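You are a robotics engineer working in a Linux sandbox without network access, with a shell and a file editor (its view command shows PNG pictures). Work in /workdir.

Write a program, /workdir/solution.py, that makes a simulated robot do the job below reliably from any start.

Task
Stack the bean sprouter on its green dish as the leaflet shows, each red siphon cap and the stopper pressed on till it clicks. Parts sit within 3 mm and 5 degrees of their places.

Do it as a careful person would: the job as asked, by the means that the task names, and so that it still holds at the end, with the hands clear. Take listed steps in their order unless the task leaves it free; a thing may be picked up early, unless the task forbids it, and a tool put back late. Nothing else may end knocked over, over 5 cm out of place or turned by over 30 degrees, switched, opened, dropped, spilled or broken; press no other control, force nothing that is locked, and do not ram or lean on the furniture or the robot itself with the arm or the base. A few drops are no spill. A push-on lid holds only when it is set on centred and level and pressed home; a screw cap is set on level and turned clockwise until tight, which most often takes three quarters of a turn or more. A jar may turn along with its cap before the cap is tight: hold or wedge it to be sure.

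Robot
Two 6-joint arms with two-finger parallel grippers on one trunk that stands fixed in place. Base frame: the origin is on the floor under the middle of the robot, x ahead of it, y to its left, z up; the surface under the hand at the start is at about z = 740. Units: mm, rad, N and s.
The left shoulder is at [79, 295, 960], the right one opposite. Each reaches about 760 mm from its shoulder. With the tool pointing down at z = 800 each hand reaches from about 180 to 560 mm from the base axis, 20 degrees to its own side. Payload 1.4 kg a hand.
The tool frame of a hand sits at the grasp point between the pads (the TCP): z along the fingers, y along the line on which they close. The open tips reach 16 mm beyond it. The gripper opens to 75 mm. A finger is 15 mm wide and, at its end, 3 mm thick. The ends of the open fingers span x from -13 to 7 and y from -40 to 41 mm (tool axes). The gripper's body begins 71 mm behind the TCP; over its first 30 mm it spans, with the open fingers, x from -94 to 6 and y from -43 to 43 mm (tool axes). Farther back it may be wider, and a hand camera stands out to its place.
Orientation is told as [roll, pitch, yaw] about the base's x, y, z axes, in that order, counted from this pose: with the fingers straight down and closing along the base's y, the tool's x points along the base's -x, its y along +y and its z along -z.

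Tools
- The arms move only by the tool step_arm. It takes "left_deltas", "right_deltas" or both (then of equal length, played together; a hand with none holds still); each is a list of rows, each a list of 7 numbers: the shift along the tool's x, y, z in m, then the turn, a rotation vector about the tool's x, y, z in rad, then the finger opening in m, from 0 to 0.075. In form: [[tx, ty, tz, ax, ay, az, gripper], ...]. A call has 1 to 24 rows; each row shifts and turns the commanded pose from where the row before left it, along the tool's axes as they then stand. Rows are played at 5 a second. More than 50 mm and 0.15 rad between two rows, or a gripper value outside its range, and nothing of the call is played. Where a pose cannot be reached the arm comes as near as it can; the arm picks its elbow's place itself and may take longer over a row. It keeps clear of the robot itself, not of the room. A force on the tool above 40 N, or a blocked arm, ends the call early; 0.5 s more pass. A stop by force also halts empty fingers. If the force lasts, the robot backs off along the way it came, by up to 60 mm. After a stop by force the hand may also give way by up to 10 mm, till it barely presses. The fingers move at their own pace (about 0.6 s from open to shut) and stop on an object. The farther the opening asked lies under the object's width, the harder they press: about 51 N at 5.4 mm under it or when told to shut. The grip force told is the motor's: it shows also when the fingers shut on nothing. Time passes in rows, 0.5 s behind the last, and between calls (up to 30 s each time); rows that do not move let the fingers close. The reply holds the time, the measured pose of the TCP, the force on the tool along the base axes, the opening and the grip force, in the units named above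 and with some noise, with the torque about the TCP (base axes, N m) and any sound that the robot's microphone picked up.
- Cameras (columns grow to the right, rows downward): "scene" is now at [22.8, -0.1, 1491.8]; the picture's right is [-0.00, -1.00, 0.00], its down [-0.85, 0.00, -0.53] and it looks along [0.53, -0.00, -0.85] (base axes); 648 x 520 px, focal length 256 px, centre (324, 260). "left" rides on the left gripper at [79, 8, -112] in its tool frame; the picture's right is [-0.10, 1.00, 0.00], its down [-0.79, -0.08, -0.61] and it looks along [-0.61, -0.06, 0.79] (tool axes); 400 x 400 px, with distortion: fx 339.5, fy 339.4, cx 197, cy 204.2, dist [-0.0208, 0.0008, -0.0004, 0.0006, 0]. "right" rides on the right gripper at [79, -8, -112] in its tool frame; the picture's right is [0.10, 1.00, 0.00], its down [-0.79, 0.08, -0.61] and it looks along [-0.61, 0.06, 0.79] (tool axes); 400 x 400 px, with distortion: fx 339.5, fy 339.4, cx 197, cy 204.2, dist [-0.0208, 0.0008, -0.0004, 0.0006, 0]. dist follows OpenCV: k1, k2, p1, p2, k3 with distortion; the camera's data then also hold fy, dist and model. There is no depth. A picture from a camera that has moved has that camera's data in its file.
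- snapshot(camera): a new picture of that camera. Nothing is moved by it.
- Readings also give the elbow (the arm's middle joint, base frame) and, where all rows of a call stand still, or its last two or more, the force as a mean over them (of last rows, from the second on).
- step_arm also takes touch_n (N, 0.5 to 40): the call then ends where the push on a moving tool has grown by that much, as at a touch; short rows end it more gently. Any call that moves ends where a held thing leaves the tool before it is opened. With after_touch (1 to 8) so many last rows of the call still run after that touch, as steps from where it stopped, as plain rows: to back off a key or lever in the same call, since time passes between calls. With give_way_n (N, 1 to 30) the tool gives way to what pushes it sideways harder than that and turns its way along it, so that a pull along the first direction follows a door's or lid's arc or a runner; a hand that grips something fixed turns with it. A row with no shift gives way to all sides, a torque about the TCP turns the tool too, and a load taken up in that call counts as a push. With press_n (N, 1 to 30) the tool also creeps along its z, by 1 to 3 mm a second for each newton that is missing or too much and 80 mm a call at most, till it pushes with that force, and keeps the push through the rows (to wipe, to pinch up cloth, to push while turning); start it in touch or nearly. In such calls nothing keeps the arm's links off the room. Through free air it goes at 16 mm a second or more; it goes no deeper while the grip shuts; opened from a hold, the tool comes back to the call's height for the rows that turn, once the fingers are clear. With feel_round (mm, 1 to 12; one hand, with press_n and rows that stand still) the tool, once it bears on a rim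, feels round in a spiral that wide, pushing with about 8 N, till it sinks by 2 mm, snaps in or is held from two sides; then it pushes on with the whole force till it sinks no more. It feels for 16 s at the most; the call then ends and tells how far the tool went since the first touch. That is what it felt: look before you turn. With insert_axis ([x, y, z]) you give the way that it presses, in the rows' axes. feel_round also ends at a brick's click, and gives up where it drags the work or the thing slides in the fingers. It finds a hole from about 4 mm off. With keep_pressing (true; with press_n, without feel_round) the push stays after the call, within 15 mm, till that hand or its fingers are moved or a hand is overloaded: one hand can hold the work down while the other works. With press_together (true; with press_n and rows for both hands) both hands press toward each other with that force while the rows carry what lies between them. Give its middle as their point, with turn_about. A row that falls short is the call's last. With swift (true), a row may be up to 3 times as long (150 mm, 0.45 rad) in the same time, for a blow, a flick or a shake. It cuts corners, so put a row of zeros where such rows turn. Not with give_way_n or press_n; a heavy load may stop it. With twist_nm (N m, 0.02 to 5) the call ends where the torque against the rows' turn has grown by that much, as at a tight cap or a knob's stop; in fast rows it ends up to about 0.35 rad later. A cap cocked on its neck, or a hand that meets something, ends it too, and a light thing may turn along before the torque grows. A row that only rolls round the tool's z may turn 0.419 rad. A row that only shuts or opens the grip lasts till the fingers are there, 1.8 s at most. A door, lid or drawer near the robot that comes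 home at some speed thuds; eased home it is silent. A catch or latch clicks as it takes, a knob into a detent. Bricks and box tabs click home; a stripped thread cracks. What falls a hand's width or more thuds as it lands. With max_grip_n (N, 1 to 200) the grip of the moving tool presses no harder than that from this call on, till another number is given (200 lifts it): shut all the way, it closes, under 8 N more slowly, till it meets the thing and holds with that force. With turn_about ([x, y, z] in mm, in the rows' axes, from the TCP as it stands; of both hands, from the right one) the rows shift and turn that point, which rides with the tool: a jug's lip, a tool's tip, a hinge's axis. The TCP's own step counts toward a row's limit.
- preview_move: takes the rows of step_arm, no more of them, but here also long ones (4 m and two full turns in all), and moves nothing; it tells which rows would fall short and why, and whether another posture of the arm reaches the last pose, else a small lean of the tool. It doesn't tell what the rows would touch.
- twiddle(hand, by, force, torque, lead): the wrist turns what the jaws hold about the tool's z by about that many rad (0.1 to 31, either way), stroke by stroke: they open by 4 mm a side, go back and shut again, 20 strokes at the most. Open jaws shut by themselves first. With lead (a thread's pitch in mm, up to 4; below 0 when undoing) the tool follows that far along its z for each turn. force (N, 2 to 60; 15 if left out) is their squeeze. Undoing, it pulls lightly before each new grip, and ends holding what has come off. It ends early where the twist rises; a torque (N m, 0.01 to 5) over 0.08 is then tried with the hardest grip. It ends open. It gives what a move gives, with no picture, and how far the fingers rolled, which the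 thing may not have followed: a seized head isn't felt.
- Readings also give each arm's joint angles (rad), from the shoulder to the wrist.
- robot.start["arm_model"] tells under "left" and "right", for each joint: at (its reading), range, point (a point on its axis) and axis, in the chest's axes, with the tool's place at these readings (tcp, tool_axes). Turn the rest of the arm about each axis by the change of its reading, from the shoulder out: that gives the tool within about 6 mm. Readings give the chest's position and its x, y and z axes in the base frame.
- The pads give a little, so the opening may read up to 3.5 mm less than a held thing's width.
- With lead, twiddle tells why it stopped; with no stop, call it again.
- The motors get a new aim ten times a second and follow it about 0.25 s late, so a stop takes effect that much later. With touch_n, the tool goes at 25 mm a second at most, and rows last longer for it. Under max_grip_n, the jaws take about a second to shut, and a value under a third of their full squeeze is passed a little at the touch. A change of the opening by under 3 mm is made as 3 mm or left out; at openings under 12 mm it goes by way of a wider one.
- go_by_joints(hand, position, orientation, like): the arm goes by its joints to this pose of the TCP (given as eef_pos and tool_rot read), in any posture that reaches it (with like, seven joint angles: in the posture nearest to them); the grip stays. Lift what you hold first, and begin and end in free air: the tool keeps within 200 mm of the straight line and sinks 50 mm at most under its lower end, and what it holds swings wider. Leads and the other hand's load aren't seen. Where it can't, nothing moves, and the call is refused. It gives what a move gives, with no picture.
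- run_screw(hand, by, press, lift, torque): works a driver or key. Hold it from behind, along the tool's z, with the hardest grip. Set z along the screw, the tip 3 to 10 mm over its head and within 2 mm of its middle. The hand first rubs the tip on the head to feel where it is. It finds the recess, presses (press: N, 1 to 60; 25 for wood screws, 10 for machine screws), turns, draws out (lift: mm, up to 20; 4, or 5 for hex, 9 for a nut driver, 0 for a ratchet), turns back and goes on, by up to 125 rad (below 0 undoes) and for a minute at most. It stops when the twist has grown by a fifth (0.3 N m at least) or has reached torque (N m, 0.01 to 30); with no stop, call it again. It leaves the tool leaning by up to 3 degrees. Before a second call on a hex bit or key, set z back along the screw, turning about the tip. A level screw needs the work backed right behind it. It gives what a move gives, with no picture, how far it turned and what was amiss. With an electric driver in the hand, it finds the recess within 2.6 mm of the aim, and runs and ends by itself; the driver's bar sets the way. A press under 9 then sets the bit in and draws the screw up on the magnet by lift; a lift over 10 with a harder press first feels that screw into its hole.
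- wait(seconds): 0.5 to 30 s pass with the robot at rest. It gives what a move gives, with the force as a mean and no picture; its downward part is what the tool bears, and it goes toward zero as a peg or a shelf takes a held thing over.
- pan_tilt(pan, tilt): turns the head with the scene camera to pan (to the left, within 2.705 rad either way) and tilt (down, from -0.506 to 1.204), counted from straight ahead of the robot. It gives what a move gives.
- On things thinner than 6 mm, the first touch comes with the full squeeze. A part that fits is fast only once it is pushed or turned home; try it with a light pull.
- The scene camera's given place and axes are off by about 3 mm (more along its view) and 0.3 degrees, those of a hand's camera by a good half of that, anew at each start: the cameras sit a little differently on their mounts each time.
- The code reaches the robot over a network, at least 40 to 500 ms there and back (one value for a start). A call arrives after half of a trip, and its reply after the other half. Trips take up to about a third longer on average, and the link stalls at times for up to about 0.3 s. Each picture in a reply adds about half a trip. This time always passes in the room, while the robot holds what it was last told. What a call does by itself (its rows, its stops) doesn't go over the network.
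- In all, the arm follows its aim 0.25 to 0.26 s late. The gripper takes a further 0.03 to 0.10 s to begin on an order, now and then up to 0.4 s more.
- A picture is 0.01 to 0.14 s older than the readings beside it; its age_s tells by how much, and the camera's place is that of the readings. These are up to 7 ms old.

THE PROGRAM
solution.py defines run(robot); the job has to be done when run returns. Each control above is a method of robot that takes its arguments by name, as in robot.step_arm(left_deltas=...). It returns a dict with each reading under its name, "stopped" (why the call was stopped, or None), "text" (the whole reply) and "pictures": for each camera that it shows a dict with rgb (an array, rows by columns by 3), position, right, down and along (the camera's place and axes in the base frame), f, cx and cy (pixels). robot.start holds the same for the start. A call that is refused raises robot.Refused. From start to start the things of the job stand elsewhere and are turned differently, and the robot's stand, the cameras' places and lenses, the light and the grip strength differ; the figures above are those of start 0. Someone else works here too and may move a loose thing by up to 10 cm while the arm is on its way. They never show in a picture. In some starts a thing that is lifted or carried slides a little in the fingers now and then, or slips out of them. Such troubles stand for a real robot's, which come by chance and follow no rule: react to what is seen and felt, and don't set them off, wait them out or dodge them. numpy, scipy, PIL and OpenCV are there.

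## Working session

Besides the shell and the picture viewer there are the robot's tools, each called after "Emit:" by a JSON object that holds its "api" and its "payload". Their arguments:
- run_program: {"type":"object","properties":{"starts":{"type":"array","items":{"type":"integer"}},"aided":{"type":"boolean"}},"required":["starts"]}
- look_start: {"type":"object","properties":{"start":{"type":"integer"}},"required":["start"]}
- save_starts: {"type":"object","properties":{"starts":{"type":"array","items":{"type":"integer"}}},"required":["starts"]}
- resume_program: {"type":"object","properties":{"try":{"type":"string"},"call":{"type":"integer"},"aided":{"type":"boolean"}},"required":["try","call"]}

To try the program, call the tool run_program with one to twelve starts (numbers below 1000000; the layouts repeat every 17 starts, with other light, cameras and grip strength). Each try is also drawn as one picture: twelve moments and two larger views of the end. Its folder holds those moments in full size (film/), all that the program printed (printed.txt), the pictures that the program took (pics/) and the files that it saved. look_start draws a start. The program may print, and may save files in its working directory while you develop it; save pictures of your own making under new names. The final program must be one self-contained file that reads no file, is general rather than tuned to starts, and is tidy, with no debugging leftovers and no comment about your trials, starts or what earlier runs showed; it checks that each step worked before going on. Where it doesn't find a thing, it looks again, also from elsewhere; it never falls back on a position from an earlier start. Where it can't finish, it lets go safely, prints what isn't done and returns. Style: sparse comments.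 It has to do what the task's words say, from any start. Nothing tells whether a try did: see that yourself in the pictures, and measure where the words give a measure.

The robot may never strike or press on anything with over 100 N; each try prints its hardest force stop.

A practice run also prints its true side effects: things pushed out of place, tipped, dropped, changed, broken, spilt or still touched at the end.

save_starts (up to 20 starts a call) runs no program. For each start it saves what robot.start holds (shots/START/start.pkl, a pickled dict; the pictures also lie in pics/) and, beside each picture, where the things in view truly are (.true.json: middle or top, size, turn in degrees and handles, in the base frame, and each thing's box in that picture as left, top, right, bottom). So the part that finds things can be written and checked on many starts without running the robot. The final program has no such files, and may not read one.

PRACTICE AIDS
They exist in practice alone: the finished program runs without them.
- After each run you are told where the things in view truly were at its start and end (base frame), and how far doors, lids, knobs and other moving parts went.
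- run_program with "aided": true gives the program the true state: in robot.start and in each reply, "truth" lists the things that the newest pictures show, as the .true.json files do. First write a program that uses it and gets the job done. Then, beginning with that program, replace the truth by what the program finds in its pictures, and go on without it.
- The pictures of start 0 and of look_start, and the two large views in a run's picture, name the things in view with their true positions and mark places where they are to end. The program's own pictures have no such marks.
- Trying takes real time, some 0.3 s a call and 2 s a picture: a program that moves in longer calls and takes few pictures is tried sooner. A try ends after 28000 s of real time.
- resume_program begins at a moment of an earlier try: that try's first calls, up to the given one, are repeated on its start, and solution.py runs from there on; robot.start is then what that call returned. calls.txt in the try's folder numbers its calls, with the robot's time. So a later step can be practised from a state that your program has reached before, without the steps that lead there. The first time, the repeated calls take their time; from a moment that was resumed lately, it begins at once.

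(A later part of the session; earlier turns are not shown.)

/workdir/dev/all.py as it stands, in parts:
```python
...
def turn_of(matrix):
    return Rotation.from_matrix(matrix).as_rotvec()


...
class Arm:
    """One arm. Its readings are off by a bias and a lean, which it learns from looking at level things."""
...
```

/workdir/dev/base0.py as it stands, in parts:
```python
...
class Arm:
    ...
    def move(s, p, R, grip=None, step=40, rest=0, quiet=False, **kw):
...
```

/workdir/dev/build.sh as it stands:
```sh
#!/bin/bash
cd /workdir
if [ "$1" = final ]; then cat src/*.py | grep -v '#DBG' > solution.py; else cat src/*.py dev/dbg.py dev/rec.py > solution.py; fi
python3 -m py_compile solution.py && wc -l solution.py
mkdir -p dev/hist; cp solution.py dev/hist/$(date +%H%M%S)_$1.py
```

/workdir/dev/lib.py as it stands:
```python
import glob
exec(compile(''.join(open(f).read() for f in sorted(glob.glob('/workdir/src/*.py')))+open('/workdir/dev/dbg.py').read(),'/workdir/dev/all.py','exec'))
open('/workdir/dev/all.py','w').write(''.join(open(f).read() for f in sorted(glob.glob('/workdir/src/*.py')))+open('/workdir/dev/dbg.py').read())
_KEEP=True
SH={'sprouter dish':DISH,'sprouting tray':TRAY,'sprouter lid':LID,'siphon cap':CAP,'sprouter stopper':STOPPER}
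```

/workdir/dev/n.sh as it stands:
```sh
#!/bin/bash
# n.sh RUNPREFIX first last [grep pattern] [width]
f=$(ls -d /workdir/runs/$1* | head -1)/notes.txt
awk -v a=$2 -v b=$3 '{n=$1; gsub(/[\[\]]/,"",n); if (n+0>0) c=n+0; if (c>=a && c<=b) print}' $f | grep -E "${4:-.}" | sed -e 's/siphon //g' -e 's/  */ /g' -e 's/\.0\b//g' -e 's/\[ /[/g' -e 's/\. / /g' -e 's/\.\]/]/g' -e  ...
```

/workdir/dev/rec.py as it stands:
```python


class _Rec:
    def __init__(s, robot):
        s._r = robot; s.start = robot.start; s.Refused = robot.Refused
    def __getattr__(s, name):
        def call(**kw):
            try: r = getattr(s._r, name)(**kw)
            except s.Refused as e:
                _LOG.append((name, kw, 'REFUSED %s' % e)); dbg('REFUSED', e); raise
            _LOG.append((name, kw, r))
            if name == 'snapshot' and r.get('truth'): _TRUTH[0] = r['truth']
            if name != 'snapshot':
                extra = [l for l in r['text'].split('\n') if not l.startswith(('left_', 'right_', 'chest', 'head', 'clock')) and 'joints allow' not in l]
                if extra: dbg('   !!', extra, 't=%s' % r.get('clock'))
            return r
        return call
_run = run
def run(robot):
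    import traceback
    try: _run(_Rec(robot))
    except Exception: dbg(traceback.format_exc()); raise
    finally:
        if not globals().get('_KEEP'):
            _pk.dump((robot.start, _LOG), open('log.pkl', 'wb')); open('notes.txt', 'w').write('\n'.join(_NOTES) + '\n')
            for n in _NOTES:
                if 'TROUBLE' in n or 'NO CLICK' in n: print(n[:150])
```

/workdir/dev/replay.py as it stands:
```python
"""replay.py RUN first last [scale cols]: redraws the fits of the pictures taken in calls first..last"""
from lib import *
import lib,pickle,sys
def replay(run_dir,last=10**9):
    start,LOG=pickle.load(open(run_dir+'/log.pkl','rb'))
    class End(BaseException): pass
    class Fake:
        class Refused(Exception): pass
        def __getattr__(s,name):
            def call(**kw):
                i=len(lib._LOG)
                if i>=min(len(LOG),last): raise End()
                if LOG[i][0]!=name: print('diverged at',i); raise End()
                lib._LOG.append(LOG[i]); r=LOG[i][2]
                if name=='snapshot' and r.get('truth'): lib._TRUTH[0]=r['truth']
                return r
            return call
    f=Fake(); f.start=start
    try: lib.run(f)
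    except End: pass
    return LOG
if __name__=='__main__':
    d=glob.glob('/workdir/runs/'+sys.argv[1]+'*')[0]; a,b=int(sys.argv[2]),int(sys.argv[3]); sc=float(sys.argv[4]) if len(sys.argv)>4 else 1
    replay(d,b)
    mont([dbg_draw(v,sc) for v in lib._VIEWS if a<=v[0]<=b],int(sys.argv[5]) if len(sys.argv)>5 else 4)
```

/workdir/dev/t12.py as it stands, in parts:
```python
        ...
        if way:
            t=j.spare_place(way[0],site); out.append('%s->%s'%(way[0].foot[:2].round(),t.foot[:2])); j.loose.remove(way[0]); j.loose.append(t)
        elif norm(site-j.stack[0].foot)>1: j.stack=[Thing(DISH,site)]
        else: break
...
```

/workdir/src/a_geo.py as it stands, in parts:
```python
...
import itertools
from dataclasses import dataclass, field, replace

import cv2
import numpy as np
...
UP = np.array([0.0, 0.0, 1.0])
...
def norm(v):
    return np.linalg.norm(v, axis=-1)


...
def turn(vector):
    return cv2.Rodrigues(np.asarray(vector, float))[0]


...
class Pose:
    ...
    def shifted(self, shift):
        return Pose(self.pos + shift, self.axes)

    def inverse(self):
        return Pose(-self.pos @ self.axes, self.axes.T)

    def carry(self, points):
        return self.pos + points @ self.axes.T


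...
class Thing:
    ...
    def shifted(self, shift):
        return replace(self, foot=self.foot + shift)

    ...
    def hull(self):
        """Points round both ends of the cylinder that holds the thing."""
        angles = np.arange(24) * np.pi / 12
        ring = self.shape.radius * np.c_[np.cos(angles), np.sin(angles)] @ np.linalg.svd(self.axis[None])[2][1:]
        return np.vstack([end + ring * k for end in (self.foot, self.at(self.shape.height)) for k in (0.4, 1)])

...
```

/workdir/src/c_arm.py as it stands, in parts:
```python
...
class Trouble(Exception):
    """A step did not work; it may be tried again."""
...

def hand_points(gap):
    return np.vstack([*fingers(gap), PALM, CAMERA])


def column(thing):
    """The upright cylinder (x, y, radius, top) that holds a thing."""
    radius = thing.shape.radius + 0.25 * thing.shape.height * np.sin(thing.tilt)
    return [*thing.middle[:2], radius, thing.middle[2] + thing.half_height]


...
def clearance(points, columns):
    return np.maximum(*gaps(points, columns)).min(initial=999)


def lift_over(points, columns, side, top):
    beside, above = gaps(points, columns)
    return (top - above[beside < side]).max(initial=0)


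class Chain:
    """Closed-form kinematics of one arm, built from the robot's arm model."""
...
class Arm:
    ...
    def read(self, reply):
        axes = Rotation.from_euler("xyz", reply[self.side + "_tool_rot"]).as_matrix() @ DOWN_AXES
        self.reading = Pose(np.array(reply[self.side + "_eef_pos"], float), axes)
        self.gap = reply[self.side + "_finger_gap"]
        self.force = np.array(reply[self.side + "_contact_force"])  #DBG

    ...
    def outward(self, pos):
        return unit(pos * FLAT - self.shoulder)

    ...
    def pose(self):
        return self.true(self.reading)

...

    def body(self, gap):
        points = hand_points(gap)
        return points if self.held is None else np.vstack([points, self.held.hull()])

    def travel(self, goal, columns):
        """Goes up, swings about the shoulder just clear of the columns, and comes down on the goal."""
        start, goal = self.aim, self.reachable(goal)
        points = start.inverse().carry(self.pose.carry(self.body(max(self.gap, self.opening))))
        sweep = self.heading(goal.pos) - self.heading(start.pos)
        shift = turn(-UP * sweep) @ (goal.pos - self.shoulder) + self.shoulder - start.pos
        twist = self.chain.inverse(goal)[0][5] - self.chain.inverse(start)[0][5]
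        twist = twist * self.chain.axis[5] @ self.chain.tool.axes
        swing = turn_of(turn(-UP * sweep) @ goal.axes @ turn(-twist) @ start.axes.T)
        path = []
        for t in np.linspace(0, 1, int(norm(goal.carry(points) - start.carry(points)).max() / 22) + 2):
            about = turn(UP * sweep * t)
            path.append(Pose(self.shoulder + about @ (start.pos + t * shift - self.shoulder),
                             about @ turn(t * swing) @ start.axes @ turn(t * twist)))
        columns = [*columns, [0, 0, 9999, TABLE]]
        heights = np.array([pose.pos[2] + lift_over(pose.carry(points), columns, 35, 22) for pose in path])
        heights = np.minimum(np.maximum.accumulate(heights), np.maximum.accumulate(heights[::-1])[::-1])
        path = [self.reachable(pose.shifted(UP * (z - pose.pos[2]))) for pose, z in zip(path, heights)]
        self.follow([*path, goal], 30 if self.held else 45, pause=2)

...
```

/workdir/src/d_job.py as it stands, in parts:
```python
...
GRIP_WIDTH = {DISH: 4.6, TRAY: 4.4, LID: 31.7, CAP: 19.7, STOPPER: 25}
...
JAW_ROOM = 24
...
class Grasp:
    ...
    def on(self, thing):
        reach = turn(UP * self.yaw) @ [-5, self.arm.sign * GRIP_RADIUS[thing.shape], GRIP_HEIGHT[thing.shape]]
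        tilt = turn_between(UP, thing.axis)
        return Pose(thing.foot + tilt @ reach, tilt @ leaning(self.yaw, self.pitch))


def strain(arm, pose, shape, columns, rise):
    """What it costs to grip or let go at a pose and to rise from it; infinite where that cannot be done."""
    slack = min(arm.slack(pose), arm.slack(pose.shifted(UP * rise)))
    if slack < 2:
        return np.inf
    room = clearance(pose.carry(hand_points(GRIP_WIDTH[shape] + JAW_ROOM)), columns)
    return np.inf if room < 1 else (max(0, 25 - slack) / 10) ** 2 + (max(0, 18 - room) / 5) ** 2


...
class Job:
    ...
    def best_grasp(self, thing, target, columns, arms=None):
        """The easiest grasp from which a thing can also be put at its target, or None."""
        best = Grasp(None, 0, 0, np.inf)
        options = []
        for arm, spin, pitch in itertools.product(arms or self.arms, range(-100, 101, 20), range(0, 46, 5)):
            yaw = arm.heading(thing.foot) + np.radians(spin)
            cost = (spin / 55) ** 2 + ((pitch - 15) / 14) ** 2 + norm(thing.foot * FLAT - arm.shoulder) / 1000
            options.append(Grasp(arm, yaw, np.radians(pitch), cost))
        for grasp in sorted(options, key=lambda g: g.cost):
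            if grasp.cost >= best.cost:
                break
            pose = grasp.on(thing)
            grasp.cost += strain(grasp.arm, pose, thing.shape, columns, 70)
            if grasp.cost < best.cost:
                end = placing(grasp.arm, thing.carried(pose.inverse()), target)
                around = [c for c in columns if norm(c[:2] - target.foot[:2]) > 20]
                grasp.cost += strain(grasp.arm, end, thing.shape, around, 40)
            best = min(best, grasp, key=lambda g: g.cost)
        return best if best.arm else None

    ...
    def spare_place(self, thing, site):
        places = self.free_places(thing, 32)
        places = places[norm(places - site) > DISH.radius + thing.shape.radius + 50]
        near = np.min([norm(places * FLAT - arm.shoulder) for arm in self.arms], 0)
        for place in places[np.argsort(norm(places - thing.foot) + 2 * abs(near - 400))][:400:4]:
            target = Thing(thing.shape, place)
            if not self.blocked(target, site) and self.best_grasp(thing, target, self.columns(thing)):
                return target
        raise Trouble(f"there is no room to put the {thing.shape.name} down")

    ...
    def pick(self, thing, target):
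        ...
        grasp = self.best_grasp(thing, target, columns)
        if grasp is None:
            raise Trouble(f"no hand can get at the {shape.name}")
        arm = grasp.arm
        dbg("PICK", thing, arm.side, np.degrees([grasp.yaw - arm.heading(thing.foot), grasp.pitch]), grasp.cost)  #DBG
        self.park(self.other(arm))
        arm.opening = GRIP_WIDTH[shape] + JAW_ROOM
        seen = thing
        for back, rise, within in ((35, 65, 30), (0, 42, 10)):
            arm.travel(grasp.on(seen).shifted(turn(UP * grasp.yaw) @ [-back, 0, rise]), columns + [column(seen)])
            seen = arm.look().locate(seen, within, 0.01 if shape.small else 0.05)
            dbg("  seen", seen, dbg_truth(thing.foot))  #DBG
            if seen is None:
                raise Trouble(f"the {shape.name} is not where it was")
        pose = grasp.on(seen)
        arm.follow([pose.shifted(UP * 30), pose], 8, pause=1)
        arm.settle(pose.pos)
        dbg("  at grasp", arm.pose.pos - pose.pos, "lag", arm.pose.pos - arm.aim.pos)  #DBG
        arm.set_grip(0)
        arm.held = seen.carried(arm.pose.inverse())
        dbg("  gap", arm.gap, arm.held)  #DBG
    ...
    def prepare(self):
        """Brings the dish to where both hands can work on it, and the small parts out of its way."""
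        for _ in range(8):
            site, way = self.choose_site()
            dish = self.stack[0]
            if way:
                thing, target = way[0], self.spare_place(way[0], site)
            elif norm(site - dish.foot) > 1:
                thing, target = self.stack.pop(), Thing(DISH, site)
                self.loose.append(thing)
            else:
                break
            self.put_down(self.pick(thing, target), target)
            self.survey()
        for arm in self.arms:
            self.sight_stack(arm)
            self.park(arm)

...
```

View /workdir/m0.png

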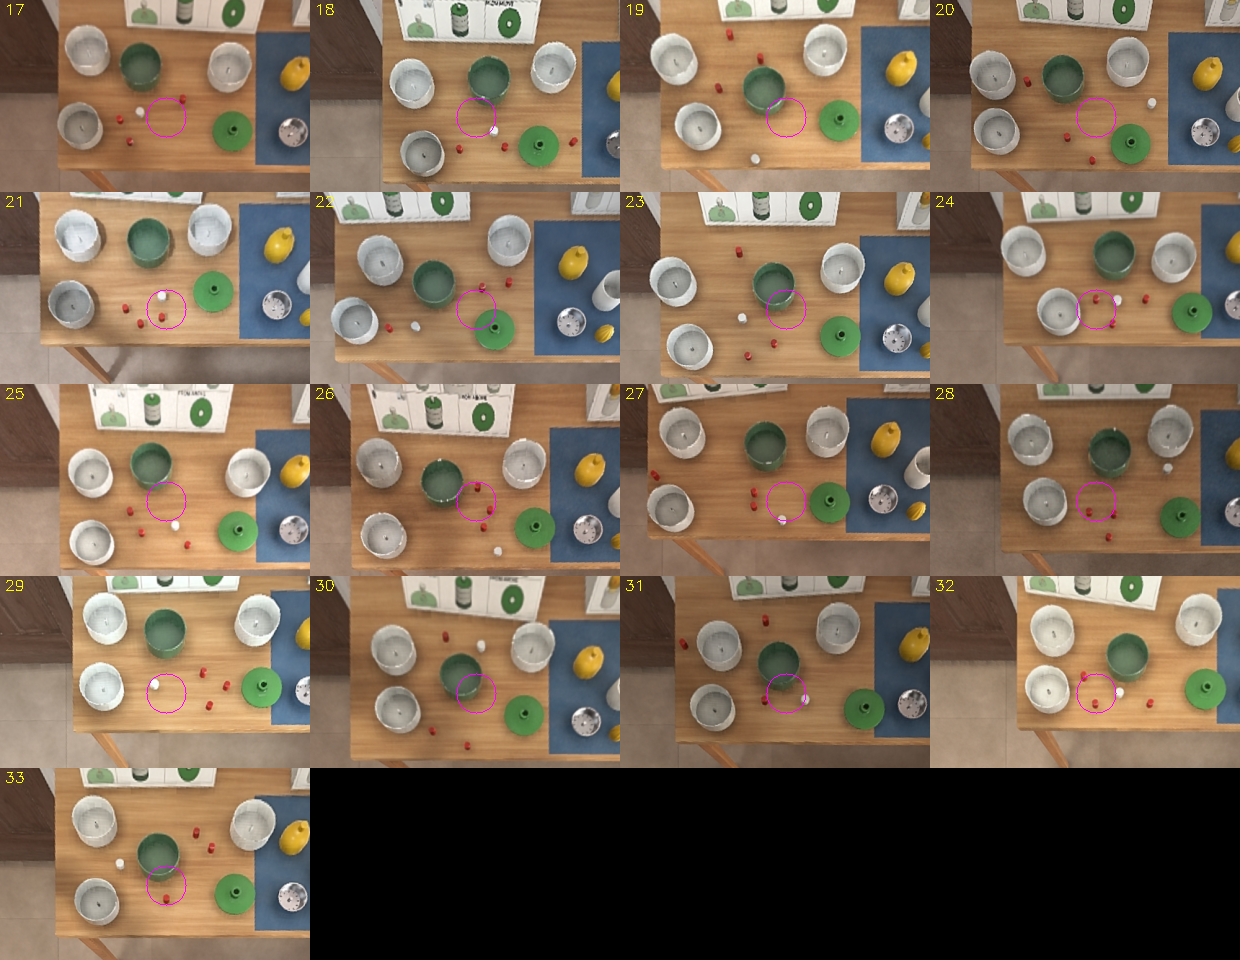

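```bash
cd /workdir && python3 - <<'E'
p='src/c_arm.py'; s=open(p).read()
s=s.replace('''    def body(self, gap):
        points = hand_points(gap)
        return points if self.held is None else np.vstack([points, self.held.hull()])
''','''    def body(self, pose, gap):
        """Points on the hand, on what it holds and under the forearm."""
        points = pose.carry(np.vstack([hand_points(gap), *([self.held.hull()] if self.held else [])]))
        forearm = np.linspace(pose.carry(-WRIST * UP), self.chain.point[1], 16)[:10] - 40 * UP
        side = 35 * np.cross(UP, self.outward(pose.pos))
        return np.vstack([points, forearm - side, forearm + side])
''')
s=s.replace('''        points = start.inverse().carry(self.pose.carry(self.body(max(self.gap, self.opening))))
''','''        gap, sag = max(self.gap, self.opening), UP * max(0, start.pos[2] - self.pose.pos[2])
''')
s=s.replace("int(norm(goal.carry(points) - start.carry(points)).max() / 22) + 2","int(norm(self.body(goal, gap) - self.body(start, gap)).max() / 22) + 2")
s=s.replace("lift_over(pose.carry(points), columns, 35, 22)","lift_over(self.body(pose, gap) - sag, columns, 35, 22)")
s=s.replace("def hand_points(gap):","@lru_cache\ndef hand_points(gap):")
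s=s.replace("PALM = ","WRIST = 230\nPALM = ")
open(p,'w').write(s)
p='src/a_geo.py'; s=open(p).read()
s=s.replace("from dataclasses import dataclass, field, replace\n","from dataclasses import dataclass, field, replace\nfrom functools import lru_cache\n")
open(p,'w').write(s)
p='src/d_job.py'; s=open(p).read()
s=s.replace("clearance(pose.carry(hand_points(GRIP_WIDTH[shape] + JAW_ROOM)), columns)","clearance(arm.body(pose, GRIP_WIDTH[shape] + JAW_ROOM), columns)")
s=s.replace("range(-100, 101, 20), range(0, 46, 5)","range(-100, 101, 10), range(0, 51, 5)")
s=s.replace("for back, rise, within in ((35, 65, 30), (0, 42, 10)):\n            arm.travel(grasp.on(seen).shifted(turn(UP * grasp.yaw) @ [-back, 0, rise]), columns + [column(seen)])",
"for back, rise, within in ((35, 65, 30), (0, 42, 10)):\n            hover = grasp.on(seen).shifted(turn(UP * grasp.yaw) @ [-back, 0, rise])\n            if clearance(arm.body(hover, arm.opening), columns) < 15:\n                hover = grasp.on(seen).shifted(UP * rise)\n            arm.travel(hover, columns + [column(seen)])")
s=s.replace('''            if way:
                thing, target = way[0], self.spare_place(way[0], site)
''','''            moves = ((thing, self.spare_place(thing, site)) for thing in way)
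            thing, target = next((move for move in moves if move[1]), (None, None))
            if thing:
                pass
''')
s=s.replace('''        raise Trouble(f"there is no room to put the {thing.shape.name} down")''','''        return None''')
open(p,'w').write(s)
p='dev/t12.py'; s=open(p).read()
s=s.replace("if way:\n            t=j.spare_place(way[0],site);","t=way and j.spare_place(way[0],site)\n        if t:\n           ")
open(p,'w').write(s)
E
dev/build.sh; cd dev; python3 -c "
from lib import *
import pickle
st=pickle.load(open('../shots/0/start.pkl','rb')); c=Chain(st,'left'); print(c.tool.inverse().carry(c.wrist), c.tool.inverse().carry(c.point[3]), c.point[1], c.range)"; python3 t12.py | tail -5
```

```text
1076 solution.py
[ -44.    -0.  -166.3] [ -44.    -0.2 -240.3] [ 79.4 295.1 959.9] [[-2.6  3. ]
 [-1.5  2.1]
 [ 0.   3.1]
 [-1.5  1.5]
 [ 0.   3.1]
 [-2.1  2.1]]
29 2.3 2.6 3.8 162 [619.   7.] [568.  -4.] 0 r-20/30:2.3 r0/30:2.1 l0/35:2.4 r0/35:2.5 l0/40:3.8 r-20/35:3.4 r0/40:3.7 l0/45:5.1
30 1.7 2.9 0.4 150 [481.  51.] [436.  -4.] 1 l0/15:0.3 l0/15:0.3 l0/15:0.5 l0/15:0.3 r0/20:0.7 l0/35:2.6 r0/20:0.5 l10/20:0.6
31 2.0 9.0 1.6 147 [516.  26.] [508.   8.] 1 l0/20:0.5 l-10/20:0.7 l0/25:1.0 r20/25:1.0 r-20/30:1.9 l10/35:3.2 r0/30:1.8 r-10/35:3.3
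32 1.9 1.7 2.6 152 [543. -95.] [556. -52.] 0 r-20/30:1.9 r0/25:0.9 r-30/30:2.1 r0/25:1.5 l0/40:4.0 l-10/40:4.2 r0/35:2.4 r-10/35:2.5
33 1.8 1.8 1.3 151 [519.  27.] [508.   8.] 0 l0/20:0.5 l-30/20:0.9 l20/25:1.3 r0/25:1.0 r-50/30:2.8 r0/30:1.9 r0/30:1.8 l0/30:1.8
```

```bash
cd /workdir && sed -i 's/^WRIST = 230/WRIST = np.array([-44, 0, -240])/; s/pose.carry(-WRIST \* UP)/pose.carry(WRIST)/' src/c_arm.py && dev/build.sh
```

```text
1076 solution.py
```

Emit:
{"api": "run_program", "payload": {"starts": [34,35,36,37,38,39,41,42], "aided": true}}

```text
start 34: the program ran to its end; ended at 176 s after 91 calls; force stops 0; side effects: none; picture: runs/013_start34/film.png
truly, at the start (base frame, mm): sprouter dish middle [596.0, 84.0, 760.0], turned -179.0 degrees; sprouting tray middle [404.0, 274.0, 762.0], turned -109.0 degrees; sprouting tray middle [645.0, 252.0, 762.0], turned 70.0 degrees; sprouting tray middle [594.0, -196.0, 762.0], turned 13.0 degrees; sprouter lid middle [401.0, -212.0, 753.0], turned 124.0 degrees; siphon cap middle [436.0, 153.0, 751.0], turned -67.0 degrees; siphon cap middle [364.0, 121.0, 751.0], turned 53.0 degrees; siphon cap middle [503.0, -50.0, 751.0], turned 4.0 degrees; sprouter stopper middle [456.0, 87.0, 752.0], turned 174.0 degrees; squeezer strainer middle [390.0, -400.0, 754.0], turned -90.0 degrees
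truly, at the end (base frame, mm): sprouter dish middle [417.0, 1.0, 760.0], turned 152.0 degrees; sprouting tray middle [404.0, 274.0, 762.0], turned -109.0 degrees; sprouting tray middle [645.0, 252.0, 762.0], turned 70.0 degrees; sprouting tray middle [594.0, -196.0, 762.0], turned 13.0 degrees; sprouter lid middle [401.0, -212.0, 753.0], turned 124.0 degrees; siphon cap middle [436.0, 153.0, 751.0], turned -67.0 degrees; siphon cap middle [364.0, 121.0, 751.0], turned 53.0 degrees; siphon cap middle [495.0, 166.0, 751.0], turned 23.0 degrees; sprouter stopper middle [461.0, 85.0, 752.0], turned 175.0 degrees; lemon cone middle [360.0, -510.0, 765.0], turned -90.0 degrees; lime cone middle [360.0, -600.0, 757.0], turned -90.0 degrees; squeezer strainer middle [390.0, -400.0, 754.0], turned -90.0 degrees; squeezer jug middle [480.0, -520.0, 774.0], turned -90.0 degrees; bean sprouter leaflet middle [831.0, -81.0, 873.0], turned -93.0 degrees; squeezer cover middle [580.0, -410.0, 777.0], turned -90.0 degrees
Not done: tray, siphon cap, tray, siphon cap, tray, siphon cap, lid, stopper - gave up
[56] TROUBLE the grip on the stopper failed
[73] TROUBLE the grip on the stopper failed
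[91] TROUBLE the grip on the stopper failed

start 35: the program ran to its end; ended at 604 s after 298 calls; force stops 0; side effects: sprouter siphon1 is still touched; picture: runs/013_start35/film.png
truly, at the start (base frame, mm): sprouter dish middle [540.0, -38.0, 760.0], turned 81.0 degrees; sprouting tray middle [310.0, 171.0, 762.0], turned -78.0 degrees; sprouting tray middle [530.0, 203.0, 762.0], turned 81.0 degrees; sprouting tray middle [579.0, -238.0, 762.0], turned 16.0 degrees; sprouter lid middle [342.0, -198.0, 753.0], turned -84.0 degrees; siphon cap middle [339.0, -89.0, 751.0], turned -102.0 degrees; siphon cap middle [332.0, 57.0, 751.0], turned 108.0 degrees; siphon cap middle [355.0, -308.0, 751.0], turned -38.0 degrees; sprouter stopper middle [386.0, -53.0, 752.0], turned -134.0 degrees; squeezer strainer middle [340.0, -450.0, 754.0], turned -90.0 degrees; squeezer cover middle [530.0, -460.0, 777.0], turned -90.0 degrees
truly, at the end (base frame, mm): sprouter dish middle [424.0, 23.0, 760.0], turned 127.0 degrees; sprouting tray middle [425.0, 22.0, 795.0], turned -77.0 degrees; sprouting tray middle [426.0, 22.0, 832.0], turned 67.0 degrees; sprouting tray middle [427.0, 22.0, 869.0], turned 53.0 degrees; sprouter lid middle [342.0, -198.0, 753.0], turned -84.0 degrees; siphon cap middle [340.0, -89.0, 776.0], turned -102.0 degrees; sprouter stopper middle [403.0, -103.0, 752.0], turned -160.0 degrees; squeezer strainer middle [340.0, -450.0, 754.0], turned -90.0 degrees; squeezer cover middle [530.0, -460.0, 777.0], turned -90.0 degrees; lemon cone middle [310.0, -560.0, 765.0], turned -90.0 degrees; squeezer jug middle [430.0, -570.0, 774.0], turned -90.0 degrees; bean sprouter leaflet middle [777.0, 25.0, 873.0], turned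 -91.0 degrees
Not done: siphon cap, lid, stopper - the right arm stopped: out of reach
[298] TROUBLE the right arm stopped: out of reach

start 36: the program ran to its end; ended at 492 s after 300 calls; force stops 0; side effects: sprouter siphon3 is still touched; picture: runs/013_start36/film.png
truly, at the start (base frame, mm): sprouter dish middle [510.0, 70.0, 760.0], turned -90.0 degrees; sprouting tray middle [397.0, 276.0, 762.0], turned -5.0 degrees; sprouting tray middle [607.0, 351.0, 762.0], turned 32.0 degrees; sprouting tray middle [634.0, -119.0, 762.0], turned -59.0 degrees; sprouter lid middle [425.0, -168.0, 753.0], turned -179.0 degrees; siphon cap middle [622.0, 84.0, 751.0], turned -59.0 degrees; siphon cap middle [529.0, 217.0, 751.0], turned -1.0 degrees; siphon cap middle [699.0, 181.0, 751.0], turned 168.0 degrees; sprouter stopper middle [300.0, 100.0, 752.0], turned 57.0 degrees; squeezer strainer middle [390.0, -350.0, 754.0], turned -90.0 degrees
truly, at the end (base frame, mm): sprouter dish middle [414.0, 11.0, 760.0], turned -93.0 degrees; sprouting tray middle [415.0, 10.0, 795.0], turned -30.0 degrees; sprouting tray middle [416.0, 10.0, 832.0], turned -10.0 degrees; sprouting tray middle [417.0, 10.0, 869.0], turned -20.0 degrees; sprouter lid middle [425.0, -168.0, 753.0], turned -179.0 degrees; siphon cap middle [417.0, 9.0, 867.0], turned 138.0 degrees; sprouter stopper middle [300.0, 100.0, 752.0], turned 57.0 degrees; squeezer strainer middle [390.0, -350.0, 754.0], turned -90.0 degrees; bean sprouter leaflet middle [851.0, 1.0, 873.0], turned -88.0 degrees; lemon cone middle [360.0, -460.0, 765.0], turned -90.0 degrees
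Not done: siphon cap, lid, stopper - the siphon cap and its seat are not both in sight
[300] TROUBLE the siphon cap and its seat are not both in sight

start 37: the program ran to its end; ended at 455 s after 227 calls; force stops 0; side effects: sprouter siphon2 is still touched; picture: runs/013_start37/film.png
truly, at the start (base frame, mm): sprouter dish middle [558.0, 103.0, 760.0], turned -120.0 degrees; sprouting tray middle [388.0, 312.0, 762.0], turned 155.0 degrees; sprouting tray middle [567.0, 326.0, 762.0], turned -89.0 degrees; sprouting tray middle [613.0, -101.0, 762.0], turned 72.0 degrees; sprouter lid middle [359.0, -115.0, 753.0], turned 35.0 degrees; siphon cap middle [559.0, 222.0, 751.0], turned -178.0 degrees; siphon cap middle [304.0, 9.0, 751.0], turned 66.0 degrees; siphon cap middle [379.0, 91.0, 751.0], turned 169.0 degrees; sprouter stopper middle [488.0, -182.0, 752.0], turned 96.0 degrees; squeezer strainer middle [390.0, -350.0, 754.0], turned -90.0 degrees; lemon cone middle [360.0, -460.0, 765.0], turned -90.0 degrees; squeezer cover middle [580.0, -360.0, 777.0], turned -90.0 degrees; squeezer jug middle [480.0, -470.0, 774.0], turned -90.0 degrees
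truly, at the end (base frame, mm): sprouter dish middle [462.0, 37.0, 760.0], turned -70.0 degrees; sprouting tray middle [462.0, 35.0, 795.0], turned 130.0 degrees; sprouting tray middle [567.0, 326.0, 762.0], turned -89.0 degrees; sprouting tray middle [613.0, -101.0, 762.0], turned 72.0 degrees; sprouter lid middle [359.0, -115.0, 753.0], turned 35.0 degrees; siphon cap middle [559.0, 222.0, 751.0], turned -178.0 degrees; siphon cap middle [304.0, 12.0, 773.0], turned 65.0 degrees; siphon cap middle [379.0, 91.0, 751.0], turned 169.0 degrees; sprouter stopper middle [488.0, -182.0, 752.0], turned 96.0 degrees; squeezer strainer middle [390.0, -350.0, 754.0], turned -90.0 degrees; squeezer cover middle [580.0, -360.0, 777.0], turned -90.0 degrees; lemon cone middle [360.0, -460.0, 765.0], turned -90.0 degrees; squeezer jug middle [480.0, -470.0, 774.0], turned -90.0 degrees
Not done: siphon cap, tray, siphon cap, tray, siphon cap, lid, stopper - the right arm stopped: out of reach
[227] TROUBLE the right arm stopped: out of reach

start 38: the program ran to its end; ended at 196 s after 103 calls; force stops 0; side effects: sprouter siphon3 is still touched; picture: runs/013_start38/film.png
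truly, at the start (base frame, mm): sprouter dish middle [636.0, 54.0, 760.0], turned 86.0 degrees; sprouting tray middle [441.0, 295.0, 762.0], turned 139.0 degrees; sprouting tray middle [655.0, 274.0, 762.0], turned -123.0 degrees; sprouting tray middle [675.0, -137.0, 762.0], turned 14.0 degrees; sprouter lid middle [493.0, -154.0, 753.0], turned 172.0 degrees; siphon cap middle [410.0, 13.0, 751.0], turned -157.0 degrees; siphon cap middle [438.0, 129.0, 751.0], turned 142.0 degrees; siphon cap middle [390.0, 81.0, 751.0], turned -114.0 degrees; sprouter stopper middle [474.0, 12.0, 752.0], turned -110.0 degrees; squeezer strainer middle [440.0, -350.0, 754.0], turned -90.0 degrees; lemon cone middle [410.0, -460.0, 765.0], turned -90.0 degrees
truly, at the end (base frame, mm): sprouter dish middle [584.0, 18.0, 760.0], turned 55.0 degrees; sprouting tray middle [585.0, 17.0, 795.0], turned 120.0 degrees; sprouting tray middle [655.0, 274.0, 762.0], turned -123.0 degrees; sprouting tray middle [675.0, -137.0, 762.0], turned 14.0 degrees; sprouter lid middle [493.0, -154.0, 753.0], turned 172.0 degrees; siphon cap middle [410.0, 13.0, 751.0], turned -157.0 degrees; siphon cap middle [438.0, 129.0, 751.0], turned 142.0 degrees; siphon cap middle [585.0, 17.0, 792.0], turned -108.0 degrees; sprouter stopper middle [474.0, 12.0, 752.0], turned -110.0 degrees; bean sprouter leaflet middle [889.0, 89.0, 873.0], turned -93.0 degrees; squeezer strainer middle [440.0, -350.0, 754.0], turned -90.0 degrees; squeezer cover middle [630.0, -360.0, 777.0], turned -90.0 degrees; squeezer jug middle [530.0, -470.0, 774.0], turned -90.0 degrees
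Not done: siphon cap, tray, siphon cap, tray, siphon cap, lid, stopper - the left arm stopped: stopped in row 6 (left hand): the arm was blocked; the commanded pose is now the measured one
[103] TROUBLE the left arm stopped: stopped in row 6 (left hand): the arm was blocked; the commanded pose is now the measured one

start 39: the program ran to its end; ended at 298 s after 159 calls; force stops 0; side effects: none; picture: runs/013_start39/film.png
truly, at the start (base frame, mm): sprouter dish middle [511.0, 131.0, 760.0], turned -90.0 degrees; sprouting tray middle [394.0, 380.0, 762.0], turned -3.0 degrees; sprouting tray middle [584.0, 299.0, 762.0], turned -106.0 degrees; sprouting tray middle [646.0, -103.0, 762.0], turned 106.0 degrees; sprouter lid middle [375.0, -60.0, 753.0], turned -112.0 degrees; siphon cap middle [379.0, 279.0, 751.0], turned -31.0 degrees; siphon cap middle [509.0, -21.0, 751.0], turned -133.0 degrees; siphon cap middle [526.0, -106.0, 751.0], turned -88.0 degrees; sprouter stopper middle [381.0, 193.0, 752.0], turned 178.0 degrees; lemon cone middle [360.0, -410.0, 765.0], turned -90.0 degrees; lime cone middle [360.0, -500.0, 757.0], turned -90.0 degrees; squeezer strainer middle [390.0, -300.0, 754.0], turned -90.0 degrees; squeezer jug middle [480.0, -420.0, 774.0], turned -90.0 degrees; squeezer cover middle [580.0, -310.0, 777.0], turned -90.0 degrees
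truly, at the end (base frame, mm): sprouter dish middle [450.0, 97.0, 760.0], turned -21.0 degrees; sprouting tray middle [394.0, 380.0, 762.0], turned -3.0 degrees; sprouting tray middle [584.0, 299.0, 762.0], turned -106.0 degrees; sprouting tray middle [646.0, -103.0, 762.0], turned 106.0 degrees; sprouter lid middle [375.0, -60.0, 753.0], turned -112.0 degrees; siphon cap middle [379.0, 279.0, 751.0], turned -31.0 degrees; siphon cap middle [509.0, -21.0, 751.0], turned -133.0 degrees; siphon cap middle [526.0, -106.0, 751.0], turned -88.0 degrees; sprouter stopper middle [381.0, 193.0, 752.0], turned 178.0 degrees; lime cone middle [360.0, -500.0, 757.0], turned -90.0 degrees; lemon cone middle [360.0, -410.0, 765.0], turned -90.0 degrees; squeezer jug middle [480.0, -420.0, 774.0], turned -90.0 degrees; squeezer strainer middle [390.0, -300.0, 754.0], turned -90.0 degrees; bean sprouter leaflet middle [824.0, 230.0, 873.0], turned -89.0 degrees; squeezer cover middle [580.0, -310.0, 777.0], turned -90.0 degrees
Not done: tray, siphon cap, tray, siphon cap, tray, siphon cap, lid, stopper - gave up
[60] TROUBLE the grip on the dish failed
[141] TROUBLE the grip on the dish failed
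[159] TROUBLE the grip on the dish failed

start 41: the program ran to its end; ended at 254 s after 118 calls; force stops 0; side effects: sprouter siphon3 is still touched; picture: runs/013_start41/film.png
truly, at the start (base frame, mm): sprouter dish middle [598.0, -52.0, 760.0], turned 26.0 degrees; sprouting tray middle [417.0, 121.0, 762.0], turned 91.0 degrees; sprouting tray middle [610.0, 233.0, 762.0], turned 75.0 degrees; sprouting tray middle [589.0, -241.0, 762.0], turned -177.0 degrees; sprouter lid middle [425.0, -307.0, 753.0], turned 12.0 degrees; siphon cap middle [468.0, 4.0, 751.0], turned 100.0 degrees; siphon cap middle [468.0, -157.0, 751.0], turned 168.0 degrees; siphon cap middle [389.0, -50.0, 751.0], turned 136.0 degrees; sprouter stopper middle [461.0, -64.0, 752.0], turned 85.0 degrees; squeezer strainer middle [440.0, -450.0, 754.0], turned -90.0 degrees; lemon cone middle [410.0, -560.0, 765.0], turned -90.0 degrees; squeezer cover middle [630.0, -460.0, 777.0], turned -90.0 degrees; squeezer jug middle [530.0, -570.0, 774.0], turned -90.0 degrees
truly, at the end (base frame, mm): sprouter dish middle [535.0, 32.0, 760.0], turned 18.0 degrees; sprouting tray middle [536.0, 31.0, 795.0], turned 96.0 degrees; sprouting tray middle [610.0, 233.0, 762.0], turned 75.0 degrees; sprouting tray middle [589.0, -241.0, 762.0], turned -177.0 degrees; sprouter lid middle [425.0, -307.0, 753.0], turned 12.0 degrees; siphon cap middle [418.0, -94.0, 751.0], turned 66.0 degrees; siphon cap middle [468.0, -157.0, 751.0], turned 168.0 degrees; siphon cap middle [384.0, -50.0, 770.0], turned 133.0 degrees; sprouter stopper middle [461.0, -64.0, 752.0], turned 85.0 degrees; squeezer strainer middle [440.0, -450.0, 754.0], turned -90.0 degrees; squeezer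 cover middle [630.0, -460.0, 777.0], turned -90.0 degrees; lemon cone middle [410.0, -560.0, 765.0], turned -90.0 degrees; squeezer jug middle [530.0, -570.0, 774.0], turned -90.0 degrees; bean sprouter leaflet middle [828.0, 22.0, 873.0], turned -88.0 degrees
Not done: siphon cap, tray, siphon cap, tray, siphon cap, lid, stopper - the right arm stopped: out of reach
[118] TROUBLE the right arm stopped: out of reach

start 42: the program ran to its end; ended at 293 s after 153 calls; force stops 0; side effects: sprouter siphon1 is still touched; picture: runs/013_start42/film.png
truly, at the start (base frame, mm): sprouter dish middle [547.0, 52.0, 760.0], turned -67.0 degrees; sprouting tray middle [302.0, 242.0, 762.0], turned -5.0 degrees; sprouting tray middle [524.0, 246.0, 762.0], turned 26.0 degrees; sprouting tray middle [523.0, -254.0, 762.0], turned 92.0 degrees; sprouter lid middle [344.0, -228.0, 753.0], turned 73.0 degrees; siphon cap middle [300.0, -63.0, 751.0], turned -117.0 degrees; siphon cap middle [411.0, 123.0, 751.0], turned 31.0 degrees; siphon cap middle [341.0, 86.0, 751.0], turned 129.0 degrees; sprouter stopper middle [361.0, -23.0, 752.0], turned 164.0 degrees; squeezer strainer middle [340.0, -400.0, 754.0], turned -90.0 degrees; squeezer cover middle [530.0, -410.0, 777.0], turned -90.0 degrees
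truly, at the end (base frame, mm): sprouter dish middle [464.0, 20.0, 760.0], turned -90.0 degrees; sprouting tray middle [465.0, 21.0, 795.0], turned -8.0 degrees; sprouting tray middle [466.0, 21.0, 832.0], turned 6.0 degrees; sprouting tray middle [523.0, -254.0, 762.0], turned 92.0 degrees; sprouter lid middle [344.0, -228.0, 753.0], turned 73.0 degrees; siphon cap middle [298.0, -61.0, 770.0], turned -117.0 degrees; sprouter stopper middle [361.0, -23.0, 752.0], turned 164.0 degrees; squeezer strainer middle [340.0, -400.0, 754.0], turned -90.0 degrees; squeezer cover middle [530.0, -410.0, 777.0], turned -90.0 degrees; lemon cone middle [310.0, -510.0, 765.0], turned -90.0 degrees; squeezer jug middle [430.0, -520.0, 774.0], turned -90.0 degrees
Not done: siphon cap, tray, siphon cap, lid, stopper - the right arm stopped: out of reach
[153] TROUBLE the right arm stopped: out of reach
```

```bash
cd /workdir; dev/n.sh 013_start34 0 58 'site|PICK|PUT|down|gap|held|TROUB' 120; echo; dev/n.sh 013_start39 0 100 'site|PUT|down|gap|TROUB' 120; echo;  dev/n.sh 013_start37 0 230 'site|PUT|down|!!' 400; dev/n.sh 013_start37 215 230 . 130; echo; dev/n.sh 013_start41 105 120 '!!|PICK' 400; dev/n.sh 013_start42 140 160 '!!|PICK' 400;  dev/n.sh 013_start35 285 300 '!!|PICK' 400
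```

```text
[4] site 3.54 [400 -16 740] cap [500 -48 740] m0.84
[4] PICK cap [500 -48 740] m0.84 left [0 25] 1.07
[12] gap 19.40 cap [5.6 -0.3 22.3] tilt[-24.5 -0.1] m0.89
[13] held cap [6.2 -2.1 20.9] tilt[-25.1 0.2] m0.95
[14] PUT cap [496 164 740] m0.00
[17] down at [0.9 -0.6 -2.6] lag [0.9 -0.6 8.4]
[23] site 2.16 [424 -16 740]
[23] PICK dish [592.1 85.9 740] m0.95 left [20 25] 1.77
[34] gap 4.40 dish [10.3 -65.5 30.1] tilt[-25 0.5] m0.78
[35] held dish [7.1 -65.7 31.3] tilt[-24.9 1.3] m0.75
[36] PUT dish [424 -16 740] m0.00
[38] down at [-7 10.3 0.5] lag [-7 10.3 7.5]
[44] site 1.00 [413.5 2.3 740] stopper [458 90 740] m0.98
[44] PICK stopper [458 90 740] m0.98 left [80 10] 2.73
[52] gap 24.50 stopper [-0.5 0.2 29.8] tilt[-9.9 -0.2] m0.89
[56] TROUBLE the grip on the stopper failed

[3] site 11.35 [448 92 740]
[14] gap 4.00 dish [7.7 -62.8 30.8] tilt[-15.9 0.3] m0.89
[16] PUT dish [448 92 740] m0.00
[18] down at [-6 7.2 2.9] lag [-6 7.2 9.9]
[24] site 11.13 [448 92 740]
[35] gap 4.60 dish [6.8 -63.4 31.3] tilt[-15.7 0.3] m0.93
[37] PUT dish [448 92 740] m0.00
[39] down at [-6.6 7.7 3.9] lag [-6.6 7.7 10.9]
[45] site 11.13 [448 92 740]
[56] gap 4.60 dish [5.2 -62.9 31.5] tilt[-15.7 0.2] m0.92
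[60] TROUBLE the grip on the dish failed
[63] site 11.12 [448 92 740]
[74] gap 4.60 dish [4 -62.9 31.8] tilt[-15.3 0.2] m0.93
[76] PUT dish [448 92 740] m0.00
[78] down at [-7.1 7.7 2.1] lag [-7.1 7.7 9.1]
[84] site 11.14 [448 92 740]
[95] gap 4.60 dish [4.1 -63.6 31.2] tilt[-15.3 0.4] m0.95
[97] PUT dish [448 92 740] m0.00
[99] down at [-5.1 9.6 6.6] lag [-5.1 9.6 13.6]

[3] site 3.48 [460 20 740]
[13] PUT dish [460 20 740] m0.00
[15] down at [-3.1 9.3 5.4] lag [-3.1 9.3 12.4]
[21] site 3.11 [460 20 740]
[34] PUT dish [460 20 740] m0.00
[36] down at [-1.6 9.6 8.4] lag [-1.6 9.6 15.4]
[42] site 3.12 [460 20 740]
[55] PUT dish [460 20 740] m0.00
[57] down at [-3.7 9 7.1] lag [-3.7 9 14.1]
[63] site 3.11 [460 20 740]
[76] PUT dish [460 20 740] m0.00
[78] down at [-1 8 8.5] lag [-1 8 15.5]
[84] site 3.12 [460 20 740]
[97] PUT dish [460 20 740] m0.00
[99] down at [-1.9 9.1 7.2] lag [-1.9 9.1 14.2]
[105] site 3.12 [460 20 740]
[118] PUT dish [460 20 740] m0.00
[120] down at [0.5 8.6 9.5] lag [0.5 8.6 16.5]
[126] site 3.12 [460 20 740]
[139] PUT dish [460 20 740] m0.00
[141] down at [-1 9.4 7.6] lag [-1 9.4 14.6]
[147] site 3.12 [460 20 740]
[160] PUT dish [460 20 740] m0.00
[162] down at [2.1 9.3 7.9] lag [2.1 9.3 14.9]
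[227] !! ['right hand out of reach, approached as far as the arm can: row 24 (row 24: the arm would meet the other arm; short by 22 mm and 0.052 rad)'] t=455
[217] seen cap [296.8 12.1 737.4] tilt[0.2 -0.2] m0.95 cap 304 9 740 t0
[219] seen cap [297.7 12.9 737.1] tilt[0.4 -0.4] m0.94 cap 304 9 740 t0
[223] at grasp [0.2 -0.1 -1] lag [4.8 0.6 -2.1]
[224] gap 19.10 cap [0.5 0.3 22.6] tilt[-14.8 -0.2] m0.94
[225] held cap [1.3 2.1 22.4] tilt[-15.7 0.1] m0.90
[227] !! ['right hand out of reach, approached as far as the arm can: row 24 (row 24: the arm would meet the other arm; short by 2
[227] TROUBLE the right arm stopped: out of reach

[118] !! ['right hand out of reach, approached as far as the arm can: row 22 (row 22: the arm would meet the other arm; short by 9 mm and 0.017 rad)'] t=253.8
[142] PICK cap [304 -62 740] m0.82 left [0 15] 0.44
[153] !! ['right hand out of reach, approached as far as the arm can: row 20 (row 20: the arm would meet the other arm; short by 11 mm and 0.035 rad)'] t=293.3
[298] !! ['right hand out of reach, approached as far as the arm can: row 18 (row 18: the arm would meet the other arm; short by 16 mm and 0.052 rad)'] t=603.4
```

```bash
cd /workdir && dev/n.sh 013_start38 70 104 'PICK|off|press|!!|depth' 190; echo; dev/n.sh 013_start36 150 300 'PICK|off.*cap \[|!!|after|depth|TROU' 190
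```

```text
[84] depth 1.38 1.00 [0.7 -0.9 0.1]
[84] off [-2.2 -6.5 43.2] cap [581.1 15.9 823.4] tilt[0.1 0.1] m0.94 lag [-1.4 -2.9 4.5] held [9.8 0.8 20.5] | tray 585 17 773 t0 ; cap 583 10 823 t1
[87] depth 1.39 1.00 [0.7 -0.9 -0]
[87] off [0.4 -1.5 32.6] cap [583.6 20.9 812.8] tilt[0 0.2] m0.94 lag [-0.6 -2.4 3.9] held [9.8 0.8 20.5] | tray 585 17 773 t0 ; cap 586 15 813 t1
[90] depth 1.18 1.00 [0.7 -0.7 -0.1]
[90] off [-0.1 -1 28.3] cap [583.2 21.4 808.5] tilt[-0.1 0.1] m0.95 lag [-0.7 -3 4.6] held [9.7 0.8 20.6] | tray 585 17 773 t0 ; cap 585 16 808 t1
[93] depth 1.13 1.00 [0.4 -0.8 -0.3]
[93] off [-0.8 0.7 23] cap [582.4 23 803.2] tilt[-0.1 0.2] m0.95 lag [-2 -2.9 2.2] held [9.7 0.8 20.5] | tray 585 17 773 t0 ; cap 584 17 803 t1
[96] depth 1.12 0.97 [0.6 -0.7 -0]
[96] off [-0.8 0.7 22.5] cap [582.5 23.1 802.7] tilt[-0 0.1] m0.95 lag [-2.3 -1.7 3.1] held [9.7 0.8 20.6] | tray 585 17 773 t0 ; cap 584 17 803 t1
[99] depth -0.00 0.00 [0 0 0]
[99] off [2.5 -1.5 0.5] cap [585.8 20.9 780.7] tilt[-0.7 0.5] m0.59 lag [-1.1 -2.1 10.6] held [7.5 0.6 23.5] | tray 585 17 773 t0 ; cap 586 17 781 t1
[100] press 8 [-0.1 -0.2 7.4] [-1.8 0.1 -2.2] [-0 0.2 -0.2] False
[101] press 11 [-1.4 1 10] [-3 0 -3.1] [0.2 0.4 -0.1] False
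[102] press 14 [-2.2 1.8 12.4] [-4 1.3 -4.6] [0.5 1 -0] False
[103] !! ['heard: snap', 'stops so far: 1', 'stopped in row 6 (left hand): the arm was blocked; the commanded pose is now the measured one'] t=195.8

[163] after [1.7 -0 -0.1] tray [417.2 9.7 810.3] tilt[-0 0] m0.87 tray 416 10 810 t0
[170] PICK cap [528 214 740] m0.80 left [0 15] 0.48
[186] depth 0.46 0.64 [0.2 -0.3 0]
[186] off [2.8 -0.3 41.4] cap [418.3 9.4 858.8] tilt[0.2 0.1] m0.86 lag [2.3 0.7 -0.1] held [1.9 2.3 22.8] | tray 416 10 810 t0 ; cap 418 9 859 t2
[189] depth 0.41 0.74 [0.2 -0.2 0.1]
[189] off [1 1.1 33.6] cap [416.5 10.8 851] tilt[0.4 0] m0.85 lag [2.7 1.8 1.3] held [1.8 2.3 22.9] | tray 416 10 810 t0 ; cap 417 11 851 t2
[192] depth 0.75 0.61 [0.4 -0.4 0.1]
[192] off [0.5 -0.5 28.8] cap [416 9.3 846.2] tilt[0.3 0.2] m0.86 lag [2.3 0.6 2.4] held [1.9 2.3 22.7] | tray 416 10 810 t0 ; cap 416 9 846 t2
[195] depth 0.47 0.72 [0.2 -0.3 0.1]
[195] off [-0.8 0.1 24.8] cap [414.7 9.8 842.2] tilt[0.3 -0.1] m0.86 lag [1.5 0.6 1.8] held [1.8 2.4 22.9] | tray 416 10 810 t0 ; cap 415 10 842 t2
[198] depth -0.00 0.00 [0 0 0]
[198] off [-0.3 -0.2 0.6] cap [415.2 9.5 818] tilt[-0 0.1] m0.84 lag [2.7 -0 9.1] held [2 2.5 22.7] | tray 416 9 810 t0 ; cap 416 9 818 t2
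[202] !! ['heard: snap'] t=350.3
[208] after cap [415.4 10.6 817] tilt[0.1 -0.3] m0.84 cap 416 9 817 t0
[213] PICK tray [636.5 -120.4 740] m0.96 right [-20 35] 2.78
[262] after [-0.7 2.8 1.1] tray [414.8 12.5 848.7] tilt[1 -0.2] m0.59 tray 415 11 847 t0
[269] PICK cap [700 178 740] m0.85 left [0 45] 5.57
[289] depth 1.10 0.97 [0.7 -0.7 -0.1]
[289] off [4 -2.6 38.7] cap [419.5 7.1 893.3] tilt[-0.8 0.8] m0.87 lag [2.8 0.7 2.6] held [15.2 2.1 18] | tray 415 11 847 t0 ; cap 419 9 893 t1
[292] depth 2.04 1.00 [1.3 -1.4 -0.2]
[292] off [2.5 -0.9 30.7] cap [418 8.8 885.3] tilt[-0.3 0.3] m0.87 lag [3.9 0.2 2.8] held [15.7 2.2 17.3] | tray 415 11 847 t0 ; cap 418 10 885 t1
[295] depth 1.81 0.93 [1.1 -1.3 -0.3]
[295] off [-0.5 1.3 25.2] cap [415 11.1 879.8] tilt[-0.5 0.4] m0.82 lag [2.9 1.9 1.3] held [15.5 2.2 17.3] | tray 415 11 847 t0 ; cap 415 12 879 t1
[298] depth 4.01 0.97 [2.2 -3.1 -1.1]
[298] off [0.3 0.5 23.8] cap [415.7 10.2 878.4] tilt[-2 2.3] m0.80 lag [2.6 1.8 1.5] held [16.1 2.4 15.3] | tray 415 11 847 t0 ; cap 415 12 878 t1
[300] TROUBLE the cap and its seat are not both in sight
```

```bash
cd /workdir/dev && cat > t15.py <<'E'
from replay import *
import lib
op=Arm.play
def play(self,cs):
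    try: op(self,cs)
    finally:
        if 99<=len(lib._LOG)<=103:
            print(len(lib._LOG),len(cs),cs[-1].pos-self.reading.pos,np.degrees(turn_of(cs[-1].axes@self.reading.axes.T)),np.degrees(self.chain.inverse(cs[-1])[0]-self.chain.inverse(self.reading)[0]),self.force)
Arm.play=play
L=replay(glob.glob('/workdir/runs/013_start38')[0]); print(L[-1][2]['text'])
E
python3 t15.py; python3 replay.py 013_start34 47 53 1 4; cp ../m0.png ../m1.png; python3 replay.py 013_start39 36 57 1 20; python3 - <<'E'
import cv2,numpy as np
a=cv2.imread('/workdir/m1.png'); b=cv2.imread('/workdir/m0.png')
w=648; cols=[b[:400,i*w:i*w+400] for i in (0,3,4)]
cv2.imwrite('/workdir/m0.png',np.vstack([a[:400,:1200],np.hstack(cols)]))
E
grep -h -B1 -A1 snap ../runs/013*/notes.txt | grep 'press.*True' | awk '{print $3,$4,$5,$6,$7}' | tr '\n' ';'
```

```text
100 13 [-33.8  19.  -48.6] [4.8 8.8 0.1] [-0.   3.5  1.2  5.3  0.1  0.1] [-0.1 -0.2  7.4]
101 6 [-47.1  26.9 -64.7] [ 6.4 11.9  0.1] [-0.1  4.6  2.1  6.8 -0.  -0. ] [-1.4  1.  10. ]
102 6 [-61.1  33.7 -79.2] [ 7.9 14.7 -0. ] [-0.1  5.6  3.2  7.9 -0.1 -0.1] [-2.2  1.8 12.4]
103 6 [-79.6  43.9 -97.6] [10.3 18.9  0. ] [-0.   7.1  3.9 10.6  0.  -0. ] [ 2.2 -0.8  1.2]
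Not done: siphon cap, tray, siphon cap, tray, siphon cap, lid, stopper - the left arm stopped: stopped in row 6 (left hand): the arm was blocked; the commanded pose is now the measured one
clock: 195.8
left_eef_pos: [583.9, 16.4, 805.7]
left_tool_rot: [0.002, -0.629, -0.494]
left_contact_force: [2.2, -0.8, 1.2]
left_ft_torque: [0.03, 0.0, -0.05]
left_finger_gap: 19.4
left_grasp_force: 52.2
left_joint angles: [0.497, 1.037, 0.0, 1.047, 0.429, 1.574, 0.002]
left_elbow: [277.1, 181.9, 1094.0]
right_eef_pos: [466.5, -68.7, 924.4]
right_tool_rot: [0.04, -0.438, 0.527]
right_contact_force: [0.2, 0.8, -0.2]
right_ft_torque: [-0.02, -0.02, 0.0]
right_finger_gap: 74.9
right_grasp_force: 0.0
right_joint angles: [0.501, 0.536, 0.0, 1.379, 0.789, 1.518, -0.024]
right_elbow: [196.2, -225.9, 1187.0]
left joints allow a turn about the tool's z of: [0.0, -2.094]
chest position: [-0.1, 0.0, 960.0]
chest axes: [[1.0, 0.0001, 0.0001], [-0.0001, 1.0, 0.0], [-0.0001, 0.0, 1.0]]
head pan, tilt: [0.164, 0.979]
heard: snap
stops so far: 1
stopped in row 6 (left hand): the arm was blocked; the commanded pose is now the measured one
17 [-2.1 0.9 16.5] [-1.4;17 [ 2.4 1.8 16.3];17 [-0.3 0.6 16.2] [-2.1;17 [ 3. -2.5 16.1];17 [-0.1 0.4 15.8] [-2.5;
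```

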